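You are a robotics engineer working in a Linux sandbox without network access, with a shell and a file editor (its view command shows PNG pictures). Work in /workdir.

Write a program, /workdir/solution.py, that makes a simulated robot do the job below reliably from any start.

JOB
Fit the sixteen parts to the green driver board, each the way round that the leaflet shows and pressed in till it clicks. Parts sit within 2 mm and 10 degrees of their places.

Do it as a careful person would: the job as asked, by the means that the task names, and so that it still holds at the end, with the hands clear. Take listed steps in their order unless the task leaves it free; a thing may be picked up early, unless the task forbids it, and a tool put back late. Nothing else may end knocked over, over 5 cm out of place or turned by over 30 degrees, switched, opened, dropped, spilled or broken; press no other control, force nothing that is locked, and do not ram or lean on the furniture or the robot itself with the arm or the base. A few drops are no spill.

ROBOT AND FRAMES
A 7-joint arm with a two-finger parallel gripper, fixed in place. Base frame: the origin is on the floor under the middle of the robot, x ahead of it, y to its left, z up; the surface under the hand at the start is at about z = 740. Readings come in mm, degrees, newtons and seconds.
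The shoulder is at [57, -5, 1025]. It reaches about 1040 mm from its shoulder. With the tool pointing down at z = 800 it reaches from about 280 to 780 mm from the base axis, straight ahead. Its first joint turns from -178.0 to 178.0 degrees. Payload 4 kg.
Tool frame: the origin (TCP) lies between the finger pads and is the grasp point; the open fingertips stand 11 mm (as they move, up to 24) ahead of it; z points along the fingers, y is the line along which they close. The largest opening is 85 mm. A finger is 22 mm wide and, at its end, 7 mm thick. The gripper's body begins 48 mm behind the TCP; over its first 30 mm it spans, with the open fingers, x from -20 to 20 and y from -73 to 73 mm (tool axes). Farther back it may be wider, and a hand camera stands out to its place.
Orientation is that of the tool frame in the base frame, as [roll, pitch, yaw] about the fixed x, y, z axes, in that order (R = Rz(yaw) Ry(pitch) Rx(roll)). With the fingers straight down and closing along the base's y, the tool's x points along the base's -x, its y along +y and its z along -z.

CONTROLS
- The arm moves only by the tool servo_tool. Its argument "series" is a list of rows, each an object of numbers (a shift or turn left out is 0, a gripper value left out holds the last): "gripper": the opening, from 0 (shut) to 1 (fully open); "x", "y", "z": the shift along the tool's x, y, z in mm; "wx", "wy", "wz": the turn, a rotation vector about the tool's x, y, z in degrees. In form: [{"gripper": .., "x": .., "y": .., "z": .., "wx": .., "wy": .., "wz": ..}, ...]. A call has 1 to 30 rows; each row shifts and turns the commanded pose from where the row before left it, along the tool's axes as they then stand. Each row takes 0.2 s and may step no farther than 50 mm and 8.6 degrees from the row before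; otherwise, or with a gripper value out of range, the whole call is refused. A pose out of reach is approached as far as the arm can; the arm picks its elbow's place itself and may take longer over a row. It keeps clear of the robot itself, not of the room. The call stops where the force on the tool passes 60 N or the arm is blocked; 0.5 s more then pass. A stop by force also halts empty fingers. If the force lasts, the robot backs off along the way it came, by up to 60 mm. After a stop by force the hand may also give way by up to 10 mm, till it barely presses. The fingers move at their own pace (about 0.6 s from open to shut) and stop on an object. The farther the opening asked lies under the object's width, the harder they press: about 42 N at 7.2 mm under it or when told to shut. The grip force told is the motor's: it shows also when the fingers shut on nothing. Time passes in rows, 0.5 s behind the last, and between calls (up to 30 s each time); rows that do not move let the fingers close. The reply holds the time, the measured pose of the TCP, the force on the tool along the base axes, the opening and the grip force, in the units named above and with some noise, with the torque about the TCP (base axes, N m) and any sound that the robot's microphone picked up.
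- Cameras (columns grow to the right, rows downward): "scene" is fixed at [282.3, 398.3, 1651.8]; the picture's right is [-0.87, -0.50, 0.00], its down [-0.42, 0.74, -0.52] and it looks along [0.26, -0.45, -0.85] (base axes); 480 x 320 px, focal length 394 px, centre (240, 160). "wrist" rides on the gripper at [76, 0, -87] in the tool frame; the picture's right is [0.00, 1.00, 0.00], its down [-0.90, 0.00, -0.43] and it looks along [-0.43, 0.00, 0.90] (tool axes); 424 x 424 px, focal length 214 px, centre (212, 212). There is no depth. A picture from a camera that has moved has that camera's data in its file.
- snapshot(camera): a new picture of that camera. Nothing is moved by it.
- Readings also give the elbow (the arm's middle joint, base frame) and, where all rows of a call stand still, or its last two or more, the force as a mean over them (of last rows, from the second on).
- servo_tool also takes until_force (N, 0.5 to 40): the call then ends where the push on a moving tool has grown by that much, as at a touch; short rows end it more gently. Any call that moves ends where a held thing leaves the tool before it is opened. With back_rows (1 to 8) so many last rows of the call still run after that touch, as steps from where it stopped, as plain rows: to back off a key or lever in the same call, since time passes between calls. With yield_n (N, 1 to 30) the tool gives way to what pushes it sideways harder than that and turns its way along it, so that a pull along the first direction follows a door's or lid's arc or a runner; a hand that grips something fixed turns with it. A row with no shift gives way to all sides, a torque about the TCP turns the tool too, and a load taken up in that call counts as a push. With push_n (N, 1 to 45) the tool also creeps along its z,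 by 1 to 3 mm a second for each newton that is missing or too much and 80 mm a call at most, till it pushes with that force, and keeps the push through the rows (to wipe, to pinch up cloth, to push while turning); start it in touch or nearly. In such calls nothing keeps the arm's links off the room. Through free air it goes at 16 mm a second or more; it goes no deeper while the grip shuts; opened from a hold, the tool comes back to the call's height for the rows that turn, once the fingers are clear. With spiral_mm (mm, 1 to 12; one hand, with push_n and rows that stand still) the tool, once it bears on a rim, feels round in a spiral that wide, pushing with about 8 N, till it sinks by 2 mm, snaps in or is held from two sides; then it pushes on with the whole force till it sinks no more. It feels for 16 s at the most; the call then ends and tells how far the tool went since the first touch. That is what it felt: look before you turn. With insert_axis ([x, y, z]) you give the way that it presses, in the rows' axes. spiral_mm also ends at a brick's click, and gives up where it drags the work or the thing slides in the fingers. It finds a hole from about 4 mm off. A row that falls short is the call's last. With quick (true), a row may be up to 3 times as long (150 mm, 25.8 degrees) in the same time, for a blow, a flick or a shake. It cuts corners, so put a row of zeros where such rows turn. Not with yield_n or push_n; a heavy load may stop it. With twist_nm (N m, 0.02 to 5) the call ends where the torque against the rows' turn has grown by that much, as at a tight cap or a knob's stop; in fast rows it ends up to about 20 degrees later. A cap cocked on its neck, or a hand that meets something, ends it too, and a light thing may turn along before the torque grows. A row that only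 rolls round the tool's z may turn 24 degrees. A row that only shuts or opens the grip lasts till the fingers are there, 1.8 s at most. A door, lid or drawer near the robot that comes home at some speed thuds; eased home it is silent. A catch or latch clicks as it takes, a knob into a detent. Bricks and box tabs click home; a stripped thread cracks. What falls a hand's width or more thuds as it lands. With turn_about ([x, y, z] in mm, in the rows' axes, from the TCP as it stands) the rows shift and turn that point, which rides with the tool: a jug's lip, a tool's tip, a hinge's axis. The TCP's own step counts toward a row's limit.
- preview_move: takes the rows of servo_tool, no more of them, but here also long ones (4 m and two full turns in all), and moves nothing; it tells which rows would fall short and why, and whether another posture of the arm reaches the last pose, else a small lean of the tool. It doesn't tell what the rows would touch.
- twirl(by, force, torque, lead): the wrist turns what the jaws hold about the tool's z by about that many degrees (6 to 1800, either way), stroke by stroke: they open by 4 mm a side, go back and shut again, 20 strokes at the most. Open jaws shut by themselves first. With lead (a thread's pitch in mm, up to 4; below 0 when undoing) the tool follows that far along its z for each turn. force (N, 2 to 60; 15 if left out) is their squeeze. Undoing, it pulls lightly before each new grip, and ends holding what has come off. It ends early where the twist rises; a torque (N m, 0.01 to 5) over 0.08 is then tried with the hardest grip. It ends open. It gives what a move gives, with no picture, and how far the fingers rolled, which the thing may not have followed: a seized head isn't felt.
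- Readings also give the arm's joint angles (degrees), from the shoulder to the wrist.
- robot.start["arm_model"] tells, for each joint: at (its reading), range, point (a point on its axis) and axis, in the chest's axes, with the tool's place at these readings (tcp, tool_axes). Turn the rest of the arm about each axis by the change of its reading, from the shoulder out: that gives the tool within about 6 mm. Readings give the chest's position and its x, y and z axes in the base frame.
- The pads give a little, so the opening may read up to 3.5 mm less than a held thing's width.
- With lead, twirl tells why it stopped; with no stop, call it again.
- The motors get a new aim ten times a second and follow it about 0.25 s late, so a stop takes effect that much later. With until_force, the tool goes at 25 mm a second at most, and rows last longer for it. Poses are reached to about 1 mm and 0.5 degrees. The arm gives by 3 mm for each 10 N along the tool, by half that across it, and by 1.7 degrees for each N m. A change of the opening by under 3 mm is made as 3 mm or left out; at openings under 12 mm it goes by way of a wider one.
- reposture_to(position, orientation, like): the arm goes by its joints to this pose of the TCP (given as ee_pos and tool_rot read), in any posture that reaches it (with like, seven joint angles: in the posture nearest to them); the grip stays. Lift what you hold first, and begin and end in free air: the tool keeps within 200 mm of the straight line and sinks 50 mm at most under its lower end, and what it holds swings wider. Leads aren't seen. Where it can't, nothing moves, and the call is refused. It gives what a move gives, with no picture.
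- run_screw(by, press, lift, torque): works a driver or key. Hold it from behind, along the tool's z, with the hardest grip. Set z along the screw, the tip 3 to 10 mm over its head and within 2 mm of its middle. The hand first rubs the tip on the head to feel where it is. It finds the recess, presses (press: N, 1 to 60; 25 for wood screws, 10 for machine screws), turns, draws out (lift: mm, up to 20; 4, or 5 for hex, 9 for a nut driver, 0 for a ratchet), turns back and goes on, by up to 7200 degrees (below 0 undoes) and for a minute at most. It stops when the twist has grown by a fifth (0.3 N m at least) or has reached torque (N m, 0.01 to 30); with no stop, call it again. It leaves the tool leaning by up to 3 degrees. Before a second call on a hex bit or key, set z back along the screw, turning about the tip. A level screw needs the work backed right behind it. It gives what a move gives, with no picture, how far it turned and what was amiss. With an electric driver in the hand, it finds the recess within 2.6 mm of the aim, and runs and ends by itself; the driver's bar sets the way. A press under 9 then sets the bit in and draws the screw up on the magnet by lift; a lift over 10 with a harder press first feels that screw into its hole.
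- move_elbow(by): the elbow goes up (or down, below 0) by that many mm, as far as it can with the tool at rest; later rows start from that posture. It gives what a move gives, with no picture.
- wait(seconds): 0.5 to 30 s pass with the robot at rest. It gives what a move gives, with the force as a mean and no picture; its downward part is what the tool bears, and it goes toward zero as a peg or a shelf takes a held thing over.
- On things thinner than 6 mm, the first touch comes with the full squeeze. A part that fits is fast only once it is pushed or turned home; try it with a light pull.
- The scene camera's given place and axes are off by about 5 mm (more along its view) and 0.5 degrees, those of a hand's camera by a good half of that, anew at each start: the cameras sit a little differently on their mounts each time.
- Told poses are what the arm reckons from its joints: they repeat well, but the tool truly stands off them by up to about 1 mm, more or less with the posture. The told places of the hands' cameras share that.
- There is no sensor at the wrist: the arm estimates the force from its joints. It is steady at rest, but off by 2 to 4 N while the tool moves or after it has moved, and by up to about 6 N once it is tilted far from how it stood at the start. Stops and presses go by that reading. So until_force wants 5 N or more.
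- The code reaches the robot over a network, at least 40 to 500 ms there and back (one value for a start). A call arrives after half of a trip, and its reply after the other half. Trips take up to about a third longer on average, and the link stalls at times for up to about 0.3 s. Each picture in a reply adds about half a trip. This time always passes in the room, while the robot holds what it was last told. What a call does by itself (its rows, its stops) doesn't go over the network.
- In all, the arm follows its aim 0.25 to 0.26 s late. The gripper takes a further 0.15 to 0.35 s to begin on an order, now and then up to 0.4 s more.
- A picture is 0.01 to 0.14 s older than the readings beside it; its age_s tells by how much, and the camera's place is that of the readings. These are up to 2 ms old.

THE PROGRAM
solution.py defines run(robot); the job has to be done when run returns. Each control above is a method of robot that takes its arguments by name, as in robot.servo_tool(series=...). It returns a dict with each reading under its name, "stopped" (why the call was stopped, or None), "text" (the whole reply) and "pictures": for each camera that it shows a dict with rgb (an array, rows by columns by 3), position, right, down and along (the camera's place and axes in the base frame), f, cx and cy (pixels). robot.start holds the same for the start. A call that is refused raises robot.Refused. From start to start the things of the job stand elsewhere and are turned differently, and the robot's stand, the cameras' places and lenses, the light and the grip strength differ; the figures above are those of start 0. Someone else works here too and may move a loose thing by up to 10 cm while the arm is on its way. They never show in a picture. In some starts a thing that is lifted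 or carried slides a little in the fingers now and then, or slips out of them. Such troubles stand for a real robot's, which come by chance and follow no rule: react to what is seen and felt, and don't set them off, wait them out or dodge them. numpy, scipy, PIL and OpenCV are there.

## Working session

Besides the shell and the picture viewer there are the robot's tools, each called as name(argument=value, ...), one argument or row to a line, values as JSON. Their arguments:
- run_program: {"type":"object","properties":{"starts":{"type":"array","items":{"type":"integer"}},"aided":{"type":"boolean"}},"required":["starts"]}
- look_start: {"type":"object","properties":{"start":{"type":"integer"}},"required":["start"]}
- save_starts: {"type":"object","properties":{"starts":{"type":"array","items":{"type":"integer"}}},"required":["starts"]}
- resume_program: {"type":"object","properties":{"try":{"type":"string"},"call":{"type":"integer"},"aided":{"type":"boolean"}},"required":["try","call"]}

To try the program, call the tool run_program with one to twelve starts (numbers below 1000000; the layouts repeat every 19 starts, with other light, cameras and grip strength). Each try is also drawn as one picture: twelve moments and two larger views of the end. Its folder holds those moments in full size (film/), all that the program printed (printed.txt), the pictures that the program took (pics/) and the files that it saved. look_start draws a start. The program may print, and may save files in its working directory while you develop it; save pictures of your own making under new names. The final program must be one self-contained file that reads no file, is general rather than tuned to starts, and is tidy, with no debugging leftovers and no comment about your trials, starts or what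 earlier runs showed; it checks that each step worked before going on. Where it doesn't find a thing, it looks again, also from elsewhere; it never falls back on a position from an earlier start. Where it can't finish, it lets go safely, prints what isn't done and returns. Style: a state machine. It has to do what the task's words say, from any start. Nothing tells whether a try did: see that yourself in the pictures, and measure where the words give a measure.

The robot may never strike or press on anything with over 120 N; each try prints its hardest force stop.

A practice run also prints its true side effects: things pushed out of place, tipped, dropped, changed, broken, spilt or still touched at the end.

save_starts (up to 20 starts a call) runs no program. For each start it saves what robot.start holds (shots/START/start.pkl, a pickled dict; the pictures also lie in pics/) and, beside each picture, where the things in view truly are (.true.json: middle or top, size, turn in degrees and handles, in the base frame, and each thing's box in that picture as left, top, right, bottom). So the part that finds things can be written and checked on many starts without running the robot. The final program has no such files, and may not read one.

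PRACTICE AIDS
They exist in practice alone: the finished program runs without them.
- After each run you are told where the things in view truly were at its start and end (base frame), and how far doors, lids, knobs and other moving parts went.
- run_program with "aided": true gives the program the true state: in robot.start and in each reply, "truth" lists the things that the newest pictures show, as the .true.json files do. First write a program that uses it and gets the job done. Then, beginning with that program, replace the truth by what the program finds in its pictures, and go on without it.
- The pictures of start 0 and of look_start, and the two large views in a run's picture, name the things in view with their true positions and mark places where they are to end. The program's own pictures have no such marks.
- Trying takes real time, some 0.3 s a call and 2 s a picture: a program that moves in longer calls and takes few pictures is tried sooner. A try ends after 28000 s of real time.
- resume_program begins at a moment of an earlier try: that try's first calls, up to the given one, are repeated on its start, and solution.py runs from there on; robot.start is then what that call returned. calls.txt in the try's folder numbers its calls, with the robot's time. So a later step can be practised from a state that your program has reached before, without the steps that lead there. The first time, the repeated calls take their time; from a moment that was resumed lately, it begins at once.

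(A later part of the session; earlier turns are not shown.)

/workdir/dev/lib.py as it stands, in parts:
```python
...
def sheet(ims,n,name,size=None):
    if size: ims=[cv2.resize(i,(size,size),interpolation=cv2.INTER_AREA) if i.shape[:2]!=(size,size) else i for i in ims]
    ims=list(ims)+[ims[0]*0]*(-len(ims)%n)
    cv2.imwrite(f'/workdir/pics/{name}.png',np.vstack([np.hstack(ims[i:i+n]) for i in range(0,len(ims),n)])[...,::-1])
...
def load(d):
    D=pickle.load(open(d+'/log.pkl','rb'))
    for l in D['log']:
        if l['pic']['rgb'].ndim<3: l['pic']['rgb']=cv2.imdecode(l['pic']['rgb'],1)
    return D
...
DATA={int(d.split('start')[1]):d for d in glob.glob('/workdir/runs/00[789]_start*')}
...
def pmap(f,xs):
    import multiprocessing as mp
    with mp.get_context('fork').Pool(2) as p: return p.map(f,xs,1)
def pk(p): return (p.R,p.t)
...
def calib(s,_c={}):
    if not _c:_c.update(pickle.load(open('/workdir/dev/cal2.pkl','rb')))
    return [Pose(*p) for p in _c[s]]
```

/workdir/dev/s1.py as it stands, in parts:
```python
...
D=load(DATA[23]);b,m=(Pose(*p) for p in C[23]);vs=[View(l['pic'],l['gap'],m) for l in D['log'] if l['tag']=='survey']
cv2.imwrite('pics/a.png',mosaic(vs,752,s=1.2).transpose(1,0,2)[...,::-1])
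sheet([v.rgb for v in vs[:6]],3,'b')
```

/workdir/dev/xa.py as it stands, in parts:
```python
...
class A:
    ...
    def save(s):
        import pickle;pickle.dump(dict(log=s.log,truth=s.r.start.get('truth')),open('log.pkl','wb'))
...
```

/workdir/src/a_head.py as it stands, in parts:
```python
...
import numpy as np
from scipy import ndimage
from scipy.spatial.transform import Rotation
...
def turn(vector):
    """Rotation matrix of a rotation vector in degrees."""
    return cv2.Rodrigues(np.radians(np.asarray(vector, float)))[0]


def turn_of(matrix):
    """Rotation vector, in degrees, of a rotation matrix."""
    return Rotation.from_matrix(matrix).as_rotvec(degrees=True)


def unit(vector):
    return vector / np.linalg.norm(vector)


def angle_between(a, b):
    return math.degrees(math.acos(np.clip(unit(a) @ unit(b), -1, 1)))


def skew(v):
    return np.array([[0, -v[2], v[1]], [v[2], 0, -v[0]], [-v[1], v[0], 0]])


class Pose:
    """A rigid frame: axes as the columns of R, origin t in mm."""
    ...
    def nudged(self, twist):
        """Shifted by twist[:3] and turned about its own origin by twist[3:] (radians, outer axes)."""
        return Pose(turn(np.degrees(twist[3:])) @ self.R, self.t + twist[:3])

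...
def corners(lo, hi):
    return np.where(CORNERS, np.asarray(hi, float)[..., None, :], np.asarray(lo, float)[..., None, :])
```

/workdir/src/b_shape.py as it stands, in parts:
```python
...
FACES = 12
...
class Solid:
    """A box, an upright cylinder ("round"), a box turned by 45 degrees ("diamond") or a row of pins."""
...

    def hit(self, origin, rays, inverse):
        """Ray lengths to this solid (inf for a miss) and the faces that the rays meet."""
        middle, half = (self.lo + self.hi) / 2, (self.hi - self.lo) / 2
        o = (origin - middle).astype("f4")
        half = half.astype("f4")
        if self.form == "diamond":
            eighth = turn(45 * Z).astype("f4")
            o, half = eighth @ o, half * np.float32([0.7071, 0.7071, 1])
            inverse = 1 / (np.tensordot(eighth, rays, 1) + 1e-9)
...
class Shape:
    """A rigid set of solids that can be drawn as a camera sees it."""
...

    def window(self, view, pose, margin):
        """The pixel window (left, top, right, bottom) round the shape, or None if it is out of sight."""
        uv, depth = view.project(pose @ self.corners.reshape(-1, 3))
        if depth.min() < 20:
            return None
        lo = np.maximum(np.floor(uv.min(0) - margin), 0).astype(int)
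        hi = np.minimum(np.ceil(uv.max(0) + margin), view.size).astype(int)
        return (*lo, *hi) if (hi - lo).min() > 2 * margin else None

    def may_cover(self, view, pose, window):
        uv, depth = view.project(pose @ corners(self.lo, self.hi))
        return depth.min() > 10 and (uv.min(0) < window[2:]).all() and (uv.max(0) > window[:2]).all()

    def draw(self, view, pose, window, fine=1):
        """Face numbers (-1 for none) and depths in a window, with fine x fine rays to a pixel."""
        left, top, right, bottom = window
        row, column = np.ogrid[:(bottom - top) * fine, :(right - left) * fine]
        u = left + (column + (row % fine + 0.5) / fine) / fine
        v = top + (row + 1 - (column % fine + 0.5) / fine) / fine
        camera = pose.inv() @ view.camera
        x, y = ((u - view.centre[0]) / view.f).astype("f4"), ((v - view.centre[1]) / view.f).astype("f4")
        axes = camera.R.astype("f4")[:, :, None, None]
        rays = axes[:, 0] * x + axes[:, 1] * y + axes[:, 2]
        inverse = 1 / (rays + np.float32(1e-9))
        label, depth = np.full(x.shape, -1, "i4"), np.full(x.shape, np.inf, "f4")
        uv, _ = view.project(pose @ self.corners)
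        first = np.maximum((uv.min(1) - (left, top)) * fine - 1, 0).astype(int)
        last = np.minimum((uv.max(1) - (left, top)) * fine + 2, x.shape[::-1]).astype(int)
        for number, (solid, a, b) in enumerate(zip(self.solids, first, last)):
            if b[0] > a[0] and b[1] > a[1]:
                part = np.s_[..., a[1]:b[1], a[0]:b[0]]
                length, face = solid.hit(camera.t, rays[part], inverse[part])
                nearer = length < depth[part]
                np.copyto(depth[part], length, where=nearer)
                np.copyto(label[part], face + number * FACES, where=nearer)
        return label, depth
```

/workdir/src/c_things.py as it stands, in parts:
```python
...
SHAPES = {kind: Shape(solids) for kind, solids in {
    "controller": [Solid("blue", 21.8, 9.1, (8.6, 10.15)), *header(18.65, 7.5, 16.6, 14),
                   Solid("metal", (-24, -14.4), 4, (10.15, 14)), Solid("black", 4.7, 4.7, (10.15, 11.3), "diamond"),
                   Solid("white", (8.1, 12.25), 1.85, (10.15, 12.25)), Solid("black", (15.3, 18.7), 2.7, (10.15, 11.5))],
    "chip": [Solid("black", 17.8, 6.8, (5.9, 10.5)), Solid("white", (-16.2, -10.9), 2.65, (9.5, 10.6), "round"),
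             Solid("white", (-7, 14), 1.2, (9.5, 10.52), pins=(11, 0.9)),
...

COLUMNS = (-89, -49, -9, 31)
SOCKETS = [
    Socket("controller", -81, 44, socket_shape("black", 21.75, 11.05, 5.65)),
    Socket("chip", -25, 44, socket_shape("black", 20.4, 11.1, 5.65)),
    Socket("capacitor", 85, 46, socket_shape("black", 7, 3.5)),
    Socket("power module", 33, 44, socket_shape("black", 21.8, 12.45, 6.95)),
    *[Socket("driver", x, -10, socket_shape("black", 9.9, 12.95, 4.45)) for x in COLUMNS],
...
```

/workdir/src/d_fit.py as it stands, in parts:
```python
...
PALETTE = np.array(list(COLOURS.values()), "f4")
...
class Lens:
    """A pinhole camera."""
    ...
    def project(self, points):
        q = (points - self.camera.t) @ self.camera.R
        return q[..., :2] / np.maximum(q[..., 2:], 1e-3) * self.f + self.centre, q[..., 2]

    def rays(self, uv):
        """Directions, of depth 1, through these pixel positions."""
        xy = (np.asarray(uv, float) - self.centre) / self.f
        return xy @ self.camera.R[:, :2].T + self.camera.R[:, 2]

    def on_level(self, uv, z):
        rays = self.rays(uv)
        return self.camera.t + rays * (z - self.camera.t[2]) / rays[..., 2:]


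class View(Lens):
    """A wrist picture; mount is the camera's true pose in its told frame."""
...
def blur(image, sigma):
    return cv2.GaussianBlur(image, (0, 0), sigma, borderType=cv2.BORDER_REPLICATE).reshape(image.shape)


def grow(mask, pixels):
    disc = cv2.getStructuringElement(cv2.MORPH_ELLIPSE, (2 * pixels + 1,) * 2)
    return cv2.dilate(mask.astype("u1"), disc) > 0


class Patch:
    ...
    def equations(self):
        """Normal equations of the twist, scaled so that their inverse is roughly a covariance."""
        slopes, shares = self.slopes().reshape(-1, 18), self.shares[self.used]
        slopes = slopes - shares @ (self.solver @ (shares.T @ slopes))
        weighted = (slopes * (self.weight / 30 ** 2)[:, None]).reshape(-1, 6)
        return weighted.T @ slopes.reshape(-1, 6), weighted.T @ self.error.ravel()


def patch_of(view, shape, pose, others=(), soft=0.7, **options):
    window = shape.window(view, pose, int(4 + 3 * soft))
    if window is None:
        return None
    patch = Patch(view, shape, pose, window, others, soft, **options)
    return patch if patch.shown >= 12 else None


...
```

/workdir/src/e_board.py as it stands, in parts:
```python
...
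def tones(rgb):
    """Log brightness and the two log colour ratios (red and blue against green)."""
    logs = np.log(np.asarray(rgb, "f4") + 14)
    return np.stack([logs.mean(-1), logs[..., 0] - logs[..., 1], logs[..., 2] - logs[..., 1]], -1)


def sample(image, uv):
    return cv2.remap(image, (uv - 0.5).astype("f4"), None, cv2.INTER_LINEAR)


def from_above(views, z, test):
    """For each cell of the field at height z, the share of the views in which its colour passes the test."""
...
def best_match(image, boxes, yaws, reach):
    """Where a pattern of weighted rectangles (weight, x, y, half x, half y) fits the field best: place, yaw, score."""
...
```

```bash
cd /workdir && cat > src/f_ground.py <<'E'
# --------------------------------------------------------------------------- the ground that the parts lie on
#
# The tray's and the leaflet's frames lie on the table, with x away from the robot.

PADS = [((-112, 114), (159, 325)), ((-76, 114), (-321, -159))]
TRAY_SHAPE = Shape([Solid("white", 150, 350, (0, TRAY - TABLE)), *[Solid("red", x, y, (0, FOAM - TABLE)) for x, y in PADS]])
LEAFLET_SHAPE = Shape([Solid("white", (0, 150), 212, (0, 297))])
LEAFLET_LEAN = 29


def is_pink(tone):
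    return (tone[..., 1] > 0.08) & (tone[..., 2] > -0.14)


def is_pale(tone):
    return (tone[..., 0] > 4.85) & (tone[..., 2] > -0.2)


def is_cloth(tone):
    return (tone[..., 1] < -0.35) & (tone[..., 2] > 0.1)


def find_tray(views):
    """The tray's pose, from its two pink pads; None if they are not in the views."""
    boxes = [(weight, np.mean(x), np.mean(y), np.ptp(x) / 2 + rim, np.ptp(y) / 2 + rim) for x, y in PADS for weight, rim in ((2, 0), (-1, 16))]
    place, yaw, score = best_match(from_above(views, FOAM, is_pink), boxes, range(-12, 13, 2), 360)
    if score < 0.4:
        return None
    steps = np.linspace(0.05, 0.95, 14)[:, None]
    rims = [np.array([[x[i], y[j], FOAM - TABLE] for i, j in ((0, 0), (1, 0), (1, 1), (0, 1), (0, 0))]) for x, y in PADS]
    points = np.array([a + steps * (b - a) for rim in rims for a, b in zip(rim, rim[1:])])
    outward = np.array([np.cross(unit(side[1] - side[0]), Z) for side in points])[:, None]
    reds = [tones(blur(view.rgb, 0.7))[..., :2].sum(2) for view in views]

    def frame(p):
        return Pose(turn(p[2] / 5 * Z), (*p[:2], TABLE))

    def dullness(p, reach):
        total = 0
        for view, red in zip(views, reds):
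            inner, outer = (view.project(frame(p) @ (points + side * reach * outward))[0] for side in (-1, 1))
            shown = np.minimum(*(sample(np.isinf(view.fingers).astype("f4"), uv) for uv in (inner, outer))) > 0.99
            total -= np.clip(sample(red, inner) - sample(red, outer), 0, 0.3)[shown].sum()
        return total

    best = np.array([*place, 5 * yaw])
    for reach in (5, 1.5):
        best = optimize.minimize(dullness, best, (reach,), "Nelder-Mead", options={
            "initial_simplex": best + reach * np.vstack([np.zeros(3), np.eye(3)]), "xatol": 0.15, "fatol": 1}).x
    return frame(best)


def find_leaflet(views, tray):
    """The pose of the leaflet's lower edge behind the tray; None if it is not in the views."""
    pale = from_above(views, TABLE, is_pale)
    pale[(FIELD - tray.t[:2]) @ tray.R[:2, 0] < TRAY_SHAPE.hi[0] + 10] = 0
    place, yaw, score = best_match(pale, [(2, 10, 0, 10, 210), (-1, 2, 0, 18, 240)], range(-16, 17), 260)
    return Pose(turn(yaw * Z), (*place, TABLE)) if score > 0.4 else None
E
sed -i 's/from scipy import ndimage/from scipy import ndimage, optimize/' src/a_head.py
cat > dev/g1.py <<'E'
from lib import *
def f(s):
    D=load(DATA[s]);b,m=calib(s);vs=[View(l['pic'],l['gap'],m) for l in D['log'] if l['tag']=='survey'];t0=time.process_time()
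    T=find_tray(vs);L=find_leaflet(vs,T);print(s,T.t,turn_of(T.R)[2].round(2),L and (L.t,turn_of(L.R)[2].round(1)),round(time.process_time()-t0,1),flush=True)
    out=[]
    for z in (749,755):
        yy,xx=np.meshgrid(np.arange(380,-380,-.5),np.arange(180,-180,-.5));W=T@np.dstack([xx,yy,xx*0+z-740]);acc=0;ws=1e-9
        for v in vs:
            uv,d=v.project(W);w=sample((~grow(np.isfinite(v.fingers),6)).astype('f4'),uv)*((v.camera.t[2]-z)/np.linalg.norm(W-v.camera.t,axis=-1))**12
            acc=acc+w[...,None]*sample(v.rgb.astype('f4'),uv);ws=ws+w[...,None]
        out.append((acc/ws).astype('u1'))
    return pk(T),L and pk(L),out
R=pmap(f,sorted(DATA));pickle.dump({s:r[:2] for s,r in zip(sorted(DATA),R)},open('dev/ground.pkl','wb'))
M=[np.median([r[2][i] for r in R],0) for i in (0,1)];np.save('dev/traymean.npy',np.array(M,'f4'));cv2.imwrite('pics/a.png',M[1][...,::-1])
def edges(prof,o):
    g=np.abs(np.diff(np.log(prof+10),axis=0)).sum(1);i=[k for k in range(2,len(g)-2) if g[k]==g[max(k-4,0):k+5].max() and g[k]>.035];return [round(o-.5*(k+.5+(g[k+1]-g[k-1])/(2*(2*g[k]-g[k-1]-g[k+1]))),1) for k in i]
print('tray x',edges(M[0][:,690:830].mean(1),180),'y',edges(M[0][80:110].mean(0),380))
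print('left x',edges(M[1][:,150:400].mean(1),180),'right x',edges(M[1][:,1100:1250].mean(1),180),'y',edges(M[1][140:165].mean(0),380))
E
python3 dev/g1.py
```

```text
19 [660.09 -38.62 740.  ] -0.51 (array([848., -48., 740.]), np.float64(3.0)) 0.7
20 [654.61 164.04 740.  ] -0.05 (array([836., 184., 740.]), np.float64(0.0)) 0.7
21 [654.92 -35.4  740.  ] 0.04 (array([856.,   8., 740.]), np.float64(-2.0)) 0.6
22 [655.01  65.23 740.  ] 0.1 (array([876., 128., 740.]), np.float64(-1.0)) 0.6
23 [653.1  -35.15 740.  ] 0.05 (array([848.,   8., 740.]), np.float64(6.0)) 0.6
24 [653.43  14.43 740.  ] -0.08 (array([848.,  28., 740.]), np.float64(2.0)) 0.6
25 [653.73  14.51 740.  ] 0.04 (array([864.,  44., 740.]), np.float64(4.0)) 0.6
26 [654.54  64.59 740.  ] 0.07 (array([840.,  44., 740.]), np.float64(-2.0)) 0.6
27 [653.99  16.19 740.  ] 0.11 (array([848.,  56., 740.]), np.float64(4.0)) 0.6
28 [653.81 164.66 740.  ] -0.09 (array([848., 104., 740.]), np.float64(-2.0)) 0.6
29 [653.88 -34.82 740.  ] 0.07 (array([848., -48., 740.]), np.float64(2.0)) 0.6
30 [652.89  64.34 740.  ] -0.06 (array([840.,  48., 740.]), np.float64(1.0)) 0.6
31 [653.19 -35.88 740.  ] -0.05 (array([848.,  20., 740.]), np.float64(2.0)) 0.6
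32 [655.18 -36.22 740.  ] 0.04 (array([864., -84., 740.]), np.float64(5.0)) 0.6
33 [704.17 113.83 740.  ] -0.04 (array([904.,  48., 740.]), np.float64(5.0)) 0.6
34 [704.16 -35.44 740.  ] 0.07 (array([884., -36., 740.]), np.float64(3.0)) 0.6
35 [653.72  14.86 740.  ] -0.02 (array([828.,  72., 740.]), np.float64(0.0)) 0.6
36 [704.61 113.94 740.  ] -0.12 (array([892.,  52., 740.]), np.float64(4.0)) 0.6
37 [654.27 164.76 740.  ] -0.03 (array([860., 256., 740.]), np.float64(-6.0)) 0.6
tray x [np.float64(178.2), np.float64(171.2), np.float64(159.0), np.float64(150.0), np.float64(17.4), np.float64(8.7), np.float64(-8.1), np.float64(-11.9), np.float64(-17.3), np.float64(-112.2), np.float64(-134.2), np.float64(-144.1), np.float64(-150.2), np.float64(-172.7), np.float64(-177.1)] y [np.float64(353.8), np.float64(350.6), np.float64(-239.4), np.float64(-349.7)]
left x [np.float64(158.1), np.float64(148.9), np.float64(112.6), np.float64(-15.6), np.float64(-32.2), np.float64(-110.8), np.float64(-125.0), np.float64(-129.7), np.float64(-137.2), np.float64(-142.0), np.float64(-147.9), np.float64(-152.8)] right x [np.float64(154.1), np.float64(149.1), np.float64(119.0), np.float64(112.3), np.float64(-18.2), np.float64(-74.3), np.float64(-148.4)] y [np.float64(356.7), np.float64(350.7), np.float64(328.3), np.float64(324.5), np.float64(159.9), np.float64(151.8), np.float64(-154.3), np.float64(-160.3), np.float64(-319.8), np.float64(-325.7), np.float64(-349.9), np.float64(-353.4)][ WARN:0@28.687] global loadsave.cpp:1063 imwrite_ Unsupported depth image for selected encoder is fallbacked to CV_8U.
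```

View /workdir/pics/a.png

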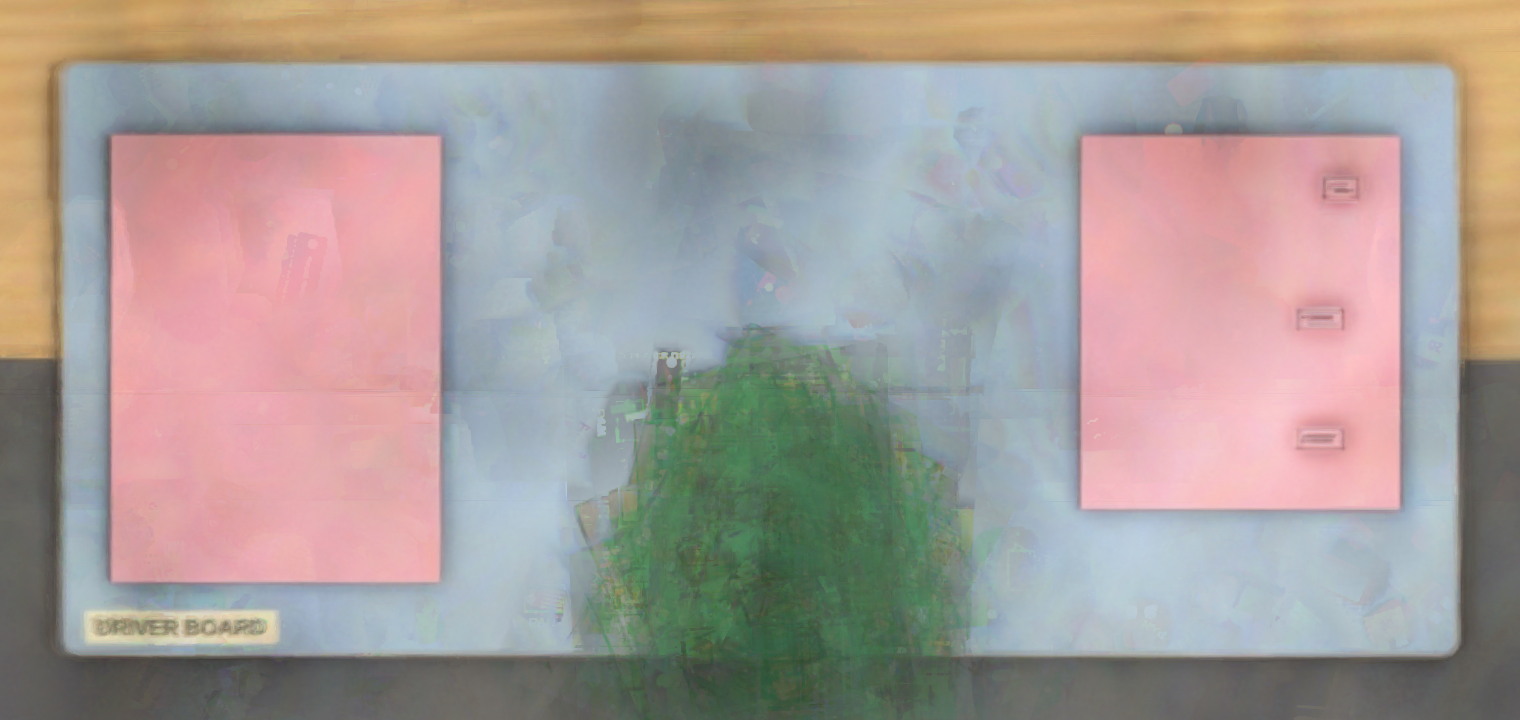

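```bash
cd /workdir && python3 - <<'E'
p='src/f_ground.py';s=open(p).read()
s=s.replace('PADS = [((-112, 114), (159, 325)), ((-76, 114), (-321, -159))]','PADS = [((-111, 112.5), (160, 324.5)), ((-74.5, 112.5), (-320, -160))]\nHOLDERS = [((80, 92), (-299, -281)), ((14.5, 26.5), (-292, -268)), ((-45.5, -33.5), (-292, -268))]')
s=s.replace('''TRAY_SHAPE = Shape([Solid("white", 150, 350, (0, TRAY - TABLE)), *[Solid("red", x, y, (0, FOAM - TABLE)) for x, y in PADS]])''','''TRAY_SHAPE = Shape([Solid("white", 150, 350, (0, TRAY - TABLE)), *[Solid("red", x, y, (0, FOAM - TABLE)) for x, y in PADS],
                    *[Solid("red", x, y, (0, FOAM + 7 - TABLE)) for x, y in HOLDERS]])''')
open(p,'w').write(s)
E
cat > dev/g2.py <<'E'
from lib import *
ims=[]
for s in (19,37):
    D=load(DATA[s]);b,m=calib(s);vs=[View(l['pic'],l['gap'],m) for l in D['log'] if l['tag']=='survey']
    T=find_tray(vs);L=find_leaflet(vs,T);print(T.t)
    for v in (vs[0],vs[5],vs[7],vs[10]):
        im=v.rgb.copy()
        for so in TRAY_SHAPE.solids:
            c=np.array([[so.lo[0],so.lo[1]],[so.hi[0],so.lo[1]],[so.hi[0],so.hi[1]],[so.lo[0],so.hi[1]]]);P=np.vstack([np.linspace(c[i],c[(i+1)%4],30) for i in range(4)])
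            uv,d=v.project(T@np.c_[P,P[:,0]*0+so.hi[2]])
            for u in uv[d>30].astype(int):cv2.circle(im,tuple(u.tolist()),0,(0,0,255))
        uv,d=v.project(L@np.linspace((0,-210,0),(0,210,0),60))
        for u in uv[d>30].astype(int):cv2.circle(im,tuple(u.tolist()),0,(255,0,0))
        ims.append(im)
sheet(ims,4,'a')
E
python3 dev/g2.py
```

```text
[660.08 -38.18 740.  ]
[654.54 164.94 740.  ]
```

View /workdir/pics/a.png

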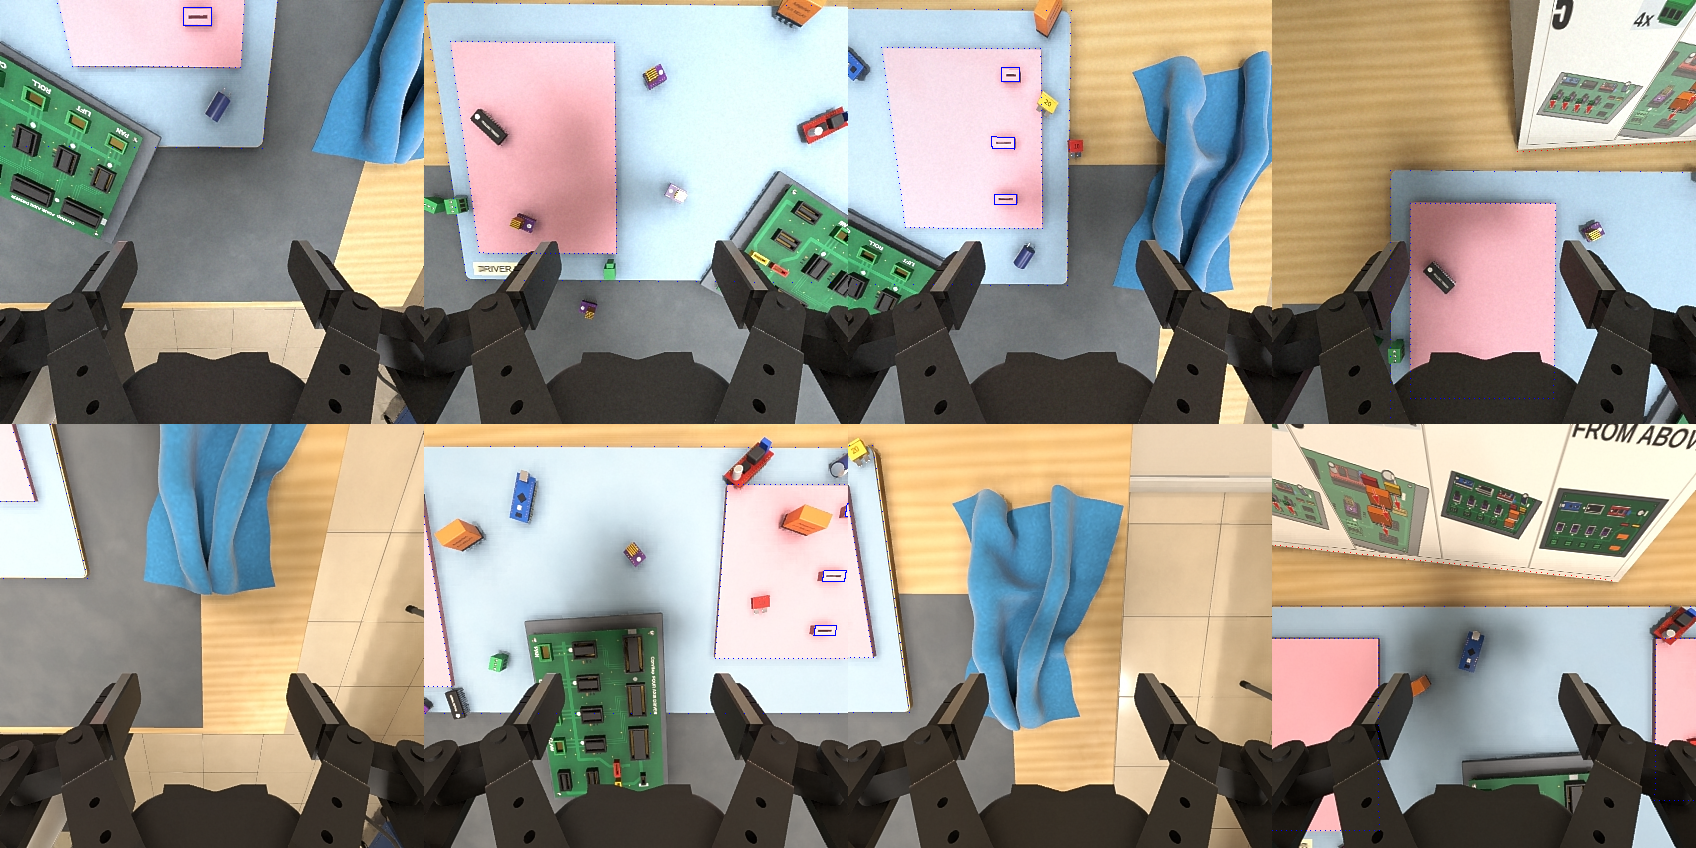

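```bash
cd /workdir && python3 - <<'E'
p='src/b_shape.py';s=open(p).read()
s=s.replace('''        uv, _ = view.project(pose @ self.corners)
        first''','''        uv, ahead = view.project(pose @ self.corners)
        uv[ahead.min(1) < 10, :2] = (left, top), (right, bottom)
        uv = np.clip(uv, -1e5, 1e5)
        first''')
s=s.replace("return depth.min() > 10 and (uv.min(0) < window[2:]).all() and (uv.max(0) > window[:2]).all()","return depth.max() > 10 and (uv.min(0) < window[2:]).all() and (uv.max(0) > window[:2]).all()")
s=s.replace('''    def hit(self, origin''','''    def tips(self):
        """The corners, or for a round solid points on its two rims."""
        if self.form == "box":
            return corners(self.lo, self.hi)
        bearings = np.radians(np.arange(0, 360, 22.5 if self.form == "round" else 90))
        ring = np.array([(math.cos(b), math.sin(b), z) for b in bearings for z in (-1, 1)])
        return (self.lo + self.hi + ring * (self.hi - self.lo)) / 2

    def hit(self, origin''')
s=s.replace('''    def window(self, view, pose, margin):''','''    @functools.cached_property
    def hull(self):
        return spatial.ConvexHull(np.vstack([s.tips() for s in self.solids]))

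    @functools.cached_property
    def tips(self):
        return self.hull.points[self.hull.vertices]

    def window(self, view, pose, margin):''')
open(p,'w').write(s)
p='src/a_head.py';s=open(p).read()
s=s.replace('from scipy import ndimage, optimize','from scipy import ndimage, optimize, spatial')
s=s.replace('''def skew(v):''','''def swing(a, b):
    """The shortest rotation that takes direction a to direction b."""
    axis = np.cross(a, b)
    if np.linalg.norm(axis) < 1e-6:
        axis = np.cross(a, X if abs(unit(a)[0]) < 0.9 else Y)
    return turn(unit(axis) * angle_between(a, b))


def skew(v):''')
open(p,'w').write(s)
p='src/c_things.py';s=open(p).read()
s=s.replace('''COLUMNS = (''','''BOARD_SHAPE = Shape([Solid("grey", (-124, 126), 80, (-24, -13)), Solid("green", (-107, 109), 70, (-13, -7))])
COLUMNS = (''')
open(p,'w').write(s)
p='src/f_ground.py';s=open(p).read()
s=s.replace('LEAFLET_SHAPE = Shape([Solid("white", (0, 150), 212, (0, 297))])\nLEAFLET_LEAN = 29\n','LEAFLET_SHAPE = Shape([Solid("white", (0, 20), 216, (0, 300))])\nLEAFLET_LEAN = 29\nTABLE_TOP = ((-350, 330), (-640, 600))\n')
s=s.replace('''"""The pose of the leaflet's lower edge behind the tray; None''','''"""The pose of the leaflet that leans behind the tray; None''').replace("return Pose(turn(yaw * Z), (*place, TABLE)) if score > 0.4 else None","return Pose(turn(yaw * Z) @ turn(LEAFLET_LEAN * Y), (*place, TABLE)) if score > 0.4 else None")
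s+='''

class Relief:
    """The height of everything on the table, on a grid of 1 mm."""

    ORIGIN, SIZE = FIELD[0, 0].astype(int), tuple(int(n * CELL) for n in FIELD.shape[:2])

    def __init__(self, heights):
        self.heights = heights

    def with_bodies(self, bodies):
        heights = self.heights.copy()
        for shape, pose in bodies:
            points, middle, distance = pose @ shape.tips, pose @ shape.middle, 100 * shape.radius
            lo = np.maximum(points.min(0)[:2].astype(int) - 1 - self.ORIGIN, 0)
            hi = np.minimum(points.max(0)[:2].astype(int) + 2 - self.ORIGIN, self.SIZE)
            if (hi > lo).all():
                lens = Lens(Pose(np.c_[Y, X, -Z], middle + distance * Z), distance, self.SIZE)
                lens.centre = (middle[:2] - self.ORIGIN + 0.5)[::-1]
                area = heights[lo[0]:hi[0], lo[1]:hi[1]]
                np.maximum(area, middle[2] + distance - shape.draw(lens, pose, (*lo[::-1], *hi[::-1]))[1], out=area)
        return Relief(heights)

    def widened(self, margin):
        return Relief(cv2.dilate(self.heights, cv2.getStructuringElement(cv2.MORPH_ELLIPSE, (2 * margin + 1,) * 2)))

    def under(self, points):
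        cell = np.clip(np.rint(points[..., :2]).astype(int) - self.ORIGIN, 0, np.subtract(self.SIZE, 1))
        return self.heights[cell[..., 0], cell[..., 1]]

    def clearance(self, points):
        """How far the lowest of these points (along the last axis but one) is above the relief."""
        return (points[..., 2] - self.under(points)).min(-1)


class Ground:
    """What stands fixed on the table: the tray, the leaflet and the cloth."""

    def __init__(self, views, tray, leaflet):
        self.tray, self.leaflet = tray, leaflet
        cloth = cv2.morphologyEx((from_above(views, TABLE + 10, is_cloth) > 0.5).astype("u1"), cv2.MORPH_OPEN, np.ones((9, 9), "u1"))
        cloth = grow(cloth, 4)
        local = (FIELD - tray.t[:2]) @ tray.R[:2, :2]
        behind = (FIELD - leaflet.t[:2]) @ np.c_[unit(leaflet.R[:2, 0]), leaflet.R[:2, 1]]
        on_table = np.all([(lo < local[..., i]) & (local[..., i] < hi) for i, (lo, hi) in enumerate(TABLE_TOP)], 0)
        self.open = on_table & ~cloth & ~((behind[..., 0] > 0) & (np.abs(behind[..., 1]) < LEAFLET_SHAPE.hi[1]))
        heights = np.where(local[..., 1] > TABLE_TOP[1][1], 2000, np.where(cloth, TABLE + 25, TABLE)).astype("f4")
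        relief = Relief(np.kron(heights, np.ones((int(CELL),) * 2, "f4")))
        self.relief = relief.with_bodies([(TRAY_SHAPE, tray), (LEAFLET_SHAPE, leaflet)])

    def is_open(self, points):
        """Whether a part could lie at these places."""
        cell = np.rint((points[..., :2] - FIELD[0, 0]) / CELL).astype(int)
        inside = ((cell >= 0) & (cell < FIELD.shape[:2])).all(-1)
        return inside & self.open[cell[..., 0] * inside, cell[..., 1] * inside]
'''
open(p,'w').write(s)
E
cat > src/g_parts.py <<'E'
# --------------------------------------------------------------------------- finding the parts

TONE_LOW, TONE_STEP, TONE_BINS = np.float32([2.6, -1.4, -1.8]), np.float32([0.1, 0.05, 0.05]), (32, 64, 64)
RANDOM = np.random.default_rng(0)


def tone_bins(rgb):
    cell = np.clip(((tones(rgb) - TONE_LOW) / TONE_STEP).astype("i4"), 0, np.subtract(TONE_BINS, 1))
    return (cell[..., 0] * TONE_BINS[1] + cell[..., 1]) * TONE_BINS[2] + cell[..., 2]


def tone_counts(bins, sigma):
    counts = np.bincount(bins.ravel(), minlength=math.prod(TONE_BINS)).astype("f4")
    return ndimage.gaussian_filter(counts.reshape(TONE_BINS), sigma, truncate=3).ravel()


@functools.cache
def material_tones(count=60000):
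    """For each material, how often it shows in each tone: under shade, glare, colour cast and blur with its neighbours."""
    rng, table = np.random.default_rng(0), []
    for colour in PALETTE:
        lit = colour * np.exp(rng.normal(-0.12, 0.3, (count, 1)) + rng.normal(0, 0.06, (count, 3)))
        glare = np.where(rng.random((count, 1)) < 0.1, rng.uniform(0, 220, (count, 1)), rng.exponential(14, (count, 1)))
        rgb = (lit ** 2.2 + glare ** 2.2) ** (1 / 2.2)
        share = rng.uniform(0, 0.4, (count, 1)) * (rng.random((count, 1)) < 0.25)
        rgb += share * (rng.uniform(20, 200, (count, 1)) * np.exp(rng.normal(0, 0.15, (count, 3))) - rgb)
        table.append(tone_counts(tone_bins(np.clip(rgb + rng.normal(0, 2, (count, 3)), 0, 255)), (0.8, 1.2, 1.2)) / count)
    return np.array(table)


class Evidence:
    """For each pixel of a view and each material, the log odds that it shows that material rather than what should be there."""

    def __init__(self, view, ground, board, bodies):
        self.view, whole = view, (0, 0, *view.size)
        bins, table = tone_bins(view.rgb), material_tones()
        pixels = np.dstack(np.meshgrid(*(np.arange(n) + 0.5 for n in view.size)))
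        region = np.where(ground.is_open(view.on_level(pixels, TABLE + 5)) & (view.rays(pixels)[..., 2] < 0), 0, 1)
        for shape, pose, numbers in ((TRAY_SHAPE, ground.tray, (2, 3)), (BOARD_SHAPE, board, (4, 5))):
            label = shape.draw(view, pose, whole)[0]
            region = np.where(label < 0, region, np.where(label < FACES, *numbers))
        known, nearest = np.full(bins.shape, -1), np.full(bins.shape, np.inf, "f4")
        for shape, pose in bodies:
            if window := shape.window(view, pose, 1):
                crop = np.s_[window[1]:window[3], window[0]:window[2]]
                label, depth = shape.draw(view, pose, window)
                known[crop] = np.where(depth < nearest[crop], shape.material[label], known[crop])
                nearest[crop] = np.minimum(nearest[crop], depth)
        self.blind = grow(np.isfinite(view.fingers), 2)
        plain = ~self.blind & (known < 0)
        counts = [tone_counts(bins[plain & (region == number)], (1.2, 0.8, 0.8)) for number in range(6)]
        overall = (counts[0] + counts[2] + counts[3]) / (sum(counts[i].sum() for i in (0, 2, 3)) + 1)
        odds = 0
        for number, count in enumerate(counts):
            share = blur((region == number).astype("f4"), 2)
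            odds = odds + share * ((count + 2000 * overall) / (count.sum() + 2000))[bins]
        likely = table[:, bins]
        for number in np.unique(known[known >= 0]):
            odds = np.maximum(odds, likely[number] * grow(known == number, 1))
        self.odds = np.log(0.12 + 0.88 * likely / (0.9 * odds + 0.1 * likely.mean(0) + 1e-9))
        self.odds[:, self.blind] = 0
        self.odds[:, [0, -1]] = self.odds[:, :, [0, -1]] = 0
        self.softened = {}

    def soft(self, sigma):
        if sigma not in self.softened:
            self.softened[sigma] = np.array([blur(odds, sigma) for odds in self.odds])
        return self.softened[sigma]


def sphere(count):
    z, bearing = 1 - (2 * np.arange(count) + 1) / count, np.arange(count) * math.pi * (3 - math.sqrt(5))
    return np.c_[np.sqrt(1 - z * z) * np.cos(bearing), np.sqrt(1 - z * z) * np.sin(bearing), z]


SIGHT_LINES = sphere(200)


@functools.cache
def skin(kind, count=360):
    """For each line of sight: points on the part's visible surface, their materials and the area that they cover."""
    shape, points, materials, areas = SHAPES[kind], [], [], []
    for line in SIGHT_LINES:
        lens = Lens(Pose(swing(Z, -line), shape.middle + 300 * line), 300 * 28 / shape.radius, (56, 56))
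        label, depth = shape.draw(lens, Pose(), (0, 0, 56, 56))
        rows, columns = np.nonzero(label >= 0)
        chosen = (np.arange(count) * 0.618034 % 1 * len(rows)).astype(int)
        areas.append(len(rows) * (shape.radius / 28) ** 2)
        rows, columns = rows[chosen], columns[chosen]
        points.append(lens.camera.t + lens.rays(np.c_[columns, rows] + 0.5) * depth[rows, columns, None] - shape.middle)
        materials.append(shape.material[label[rows, columns]])
    return np.array(points, "f4").transpose(0, 2, 1), np.array(materials, "i4"), np.array(areas)


def support(kind, evidences, axes, middles, sigma, count):
    """The log odds, times mm^2 and as a mean over the views, for the part with these axes and middles."""
    points, materials, areas = skin(kind)
    total = 0
    for evidence in evidences:
        view = evidence.view
        line = (np.einsum("nij,ni->nj", axes, view.camera.t - middles) @ SIGHT_LINES.T).argmax(1)
        q = (view.camera.R.T @ axes).astype("f4") @ points[line, :, :count] + ((middles - view.camera.t) @ view.camera.R).astype("f4")[..., None]
        scale = np.float32(view.f) / np.maximum(q[:, 2], 1)
        u, v = (np.clip((q[:, i] * scale + np.float32(view.centre[i])).astype("i4"), 0, view.size[i] - 1) for i in (0, 1))
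        odds = evidence.soft(sigma).ravel()[(materials[line, :count] * view.size[1] + v) * view.size[0] + u]
        total = total + odds.mean(1) * areas[line]
    return total / len(evidences)


@functools.cache
def rests(kind):
    """The directions, in the part's frame, that can point down while it rests on a level ground."""
    shape, downs = SHAPES[kind], []
    for plane in sorted(shape.hull.equations, key=lambda e: -(e[:3] @ shape.middle + e[3])):
        foot = shape.middle - (plane[:3] @ shape.middle + plane[3]) * plane[:3]
        if (shape.hull.equations @ np.append(foot, 1)).max() < 0.6 and all(angle_between(plane[:3], d) > 30 for d in downs):
            downs.append(plane[:3])
    return downs


FLIPS = np.array([np.eye(3), *(turn(180 * axis) for axis in (X, Y, Z)), turn(90 * Z), turn(-90 * Z)])


def search(kind, evidences, place, relief, keep=3):
    """The likeliest distinct poses of this kind of part near a place."""
    shape = SHAPES[kind]
    axes = np.array([turn(yaw * Z) @ swing(down, -Z) for down in rests(kind) for yaw in range(0, 360, 24)])
    middles = np.tile(place, (len(axes), 1))
    middles[:, 2] -= relief.clearance((shape.tips - shape.middle) @ axes.transpose(0, 2, 1) + middles[:, None])
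    for stage, (parents, shift, angle, sigma, count) in enumerate((
            (200, 4, 6, 2.5, 40), (60, 3, 9, 2.5, 55), (30, 2, 8, 1.2, 89), (16, 1.3, 6, 1.2, 89), (5, 1, 5, 1.2, 89),
            (20, 0.8, 4, 1.2, 89), (12, 0.6, 3, 0.6, 144), (8, 0.4, 2, 0.6, 144))):
        axes, middles = axes[:parents], middles[:parents]
        if stage == 5:
            axes, middles = (axes[:, None] @ FLIPS).reshape(-1, 3, 3), np.repeat(middles, len(FLIPS), 0)
        for _ in range(2):
            children = 5 + 150 // len(axes)
            noise = RANDOM.normal(size=(len(axes), children, 6)) * (np.arange(children) > 0)[:, None]
            tried_axes = Rotation.from_rotvec(noise[..., 3:].reshape(-1, 3) * angle, degrees=True).as_matrix() @ np.repeat(axes, children, 0)
            tried_middles = (middles[:, None] + noise[..., :3] * shift * (1, 1, 0.6)).reshape(-1, 3)
            scores = support(kind, evidences, tried_axes, tried_middles, sigma, count).reshape(-1, children)
            best = (scores.argmax(1) + children * np.arange(len(scores)))[np.argsort(-scores.max(1))]
            axes, middles = tried_axes[best], tried_middles[best]
        alike = np.triu(np.einsum("aij,bij->ab", axes, axes) > 1 + 2 * math.cos(math.radians(18)), 1).any(0)
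        axes, middles = axes[~alike], middles[~alike]
    return [Pose(R, t - R @ shape.middle) for R, t in zip(axes[:keep], middles[:keep])]


def score_of(kind, evidences, pose):
    return float(support(kind, evidences, pose.R[None], (pose @ SHAPES[kind].middle)[None], 0.6, 360)[0])


def refine(kind, views, pose, others=(), softs=(1.6, 1.2, 0.9, 0.7, 0.7), prior=None):
    """Fits the part's faces to the views. Gives the pose, its information matrix and the misfit.

    prior is a pose and its information matrix, for twists about that pose's origin.
    """
    for soft in softs:
        matrix, vector, misfits = np.diag([0.3] * 3 + [60.0] * 3), np.zeros(6), []
        if prior:
            matrix = matrix + prior[1]
            vector += prior[1] @ np.r_[prior[0].t - pose.t, np.radians(turn_of(prior[0].R @ pose.R.T))]
        for view in views:
            if patch := patch_of(view, SHAPES[kind], pose, others, soft, stiffness=1 + 3 * soft ** 2):
                a, b = patch.equations()
                matrix, vector = matrix + a, vector + b
                misfits.append(patch.misfit)
        pose = pose.nudged(np.linalg.solve(matrix, vector))
    return pose, matrix, float(np.mean(misfits or [9]))
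E
git mv 2>/dev/null; mv src/g_arm.py src/h_arm.py
cat >> dev/lib.py <<'E'
def world(s):
    D=load(DATA[s]);b,m=calib(s);vs=[View(l['pic'],l['gap'],m) for l in D['log'] if l['tag']=='survey'];T=find_tray(vs);G=Ground(vs,T,find_leaflet(vs,T))
    socks=[(k.shape,b@k.mouth) for k in SOCKETS];rel=G.relief.with_bodies([(BOARD_SHAPE,b)]+socks);close={}
    for l in D['log']:
        if isinstance(l['tag'],tuple): close.setdefault(l['tag'],[]).append(View(l['pic'],l['gap'],m))
    return D,b,vs,G,socks,rel,close
E
cat > dev/p1.py <<'E'
from lib import *
for k in SHAPES: print(k,np.round([d for d in rests(k)],2).tolist())
s=23;D,b,vs,G,socks,rel,close=world(s)
t0=time.time();material_tones();print(time.time()-t0);t0=time.time();E=[Evidence(v,G,b,socks) for v in vs[:6]];print((time.time()-t0)/6)
def show(e):
    m=e.odds.argmax(0);o=e.odds.max(0);return (PALETTE[m]*0+np.where(o[...,None]>1,(PALETTE[m]*1.0+20),110+o[...,None]*30)).clip(0,255).astype('u1')
sheet([vs[1].rgb,vs[2].rgb,vs[5].rgb,show(E[1]),show(E[2]),show(E[5])],3,'a')
E
python3 dev/p1.py
```

```text
controller [[0.07, 0.0, 1.0], [0.0, 0.0, -1.0], [-0.0, -0.6, 0.8], [-0.0, 0.6, 0.8], [0.0, 0.99, -0.16], [0.0, -0.99, -0.16]]
chip [[0.0, 0.0, 1.0], [-0.0, -0.0, -1.0], [-0.0, -1.0, -0.0], [-0.0, 1.0, -0.0], [0.98, 0.0, -0.18], [-0.98, 0.0, -0.18]]
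capacitor [[0.56, -0.83, 0.0], [0.56, 0.83, 0.0], [-0.2, 0.98, 0.0], [-0.2, -0.98, 0.0], [-0.83, 0.56, -0.0], [-0.83, -0.56, -0.0], [0.98, -0.2, -0.01], [0.13, -0.65, -0.74], [0.13, 0.65, -0.74], [-0.01, 0.0, 1.0], [0.0, 0.0, -1.0]]
power module [[0.0, -0.87, 0.5], [0.0, 0.87, 0.5], [0.0, 0.0, 1.0], [-0.0, -0.0, -1.0], [-0.0, -1.0, -0.07], [-0.0, 1.0, -0.07], [0.89, -0.0, -0.45], [-0.89, 0.0, -0.45], [0.99, -0.0, 0.17], [-0.99, 0.0, 0.13]]
driver [[-0.96, 0.0, 0.28], [0.96, 0.0, 0.28], [0.0, -0.69, 0.72], [-0.0, 1.0, 0.07], [0.0, -1.0, 0.0], [-0.0, -0.0, 1.0], [0.0, 0.0, -1.0]]
plug [[0.0, 1.0, -0.0], [0.0, -1.0, 0.0], [-0.0, -0.86, -0.52], [-1.0, -0.0, -0.0], [1.0, -0.0, -0.0], [-0.0, -0.0, -1.0], [-0.0, -0.0, 1.0]]
relay [[-0.0, 1.0, -0.0], [0.0, -1.0, 0.0], [1.0, -0.0, 0.0], [-1.0, -0.0, -0.0], [-0.0, -0.0, 1.0], [-0.0, -0.0, -1.0]]
yellow fuse [[-0.0, 1.0, -0.05], [-0.0, -1.0, -0.05], [1.0, 0.0, -0.01], [-1.0, 0.0, -0.01], [-0.0, -0.0, -1.0], [0.0, 0.0, 1.0]]
red fuse [[-0.0, 1.0, -0.05], [-0.0, -1.0, -0.05], [1.0, 0.0, -0.01], [-1.0, 0.0, -0.01], [-0.0, -0.0, -1.0], [0.0, 0.0, 1.0]]
0.22080421447753906
0.07418735822041829
```

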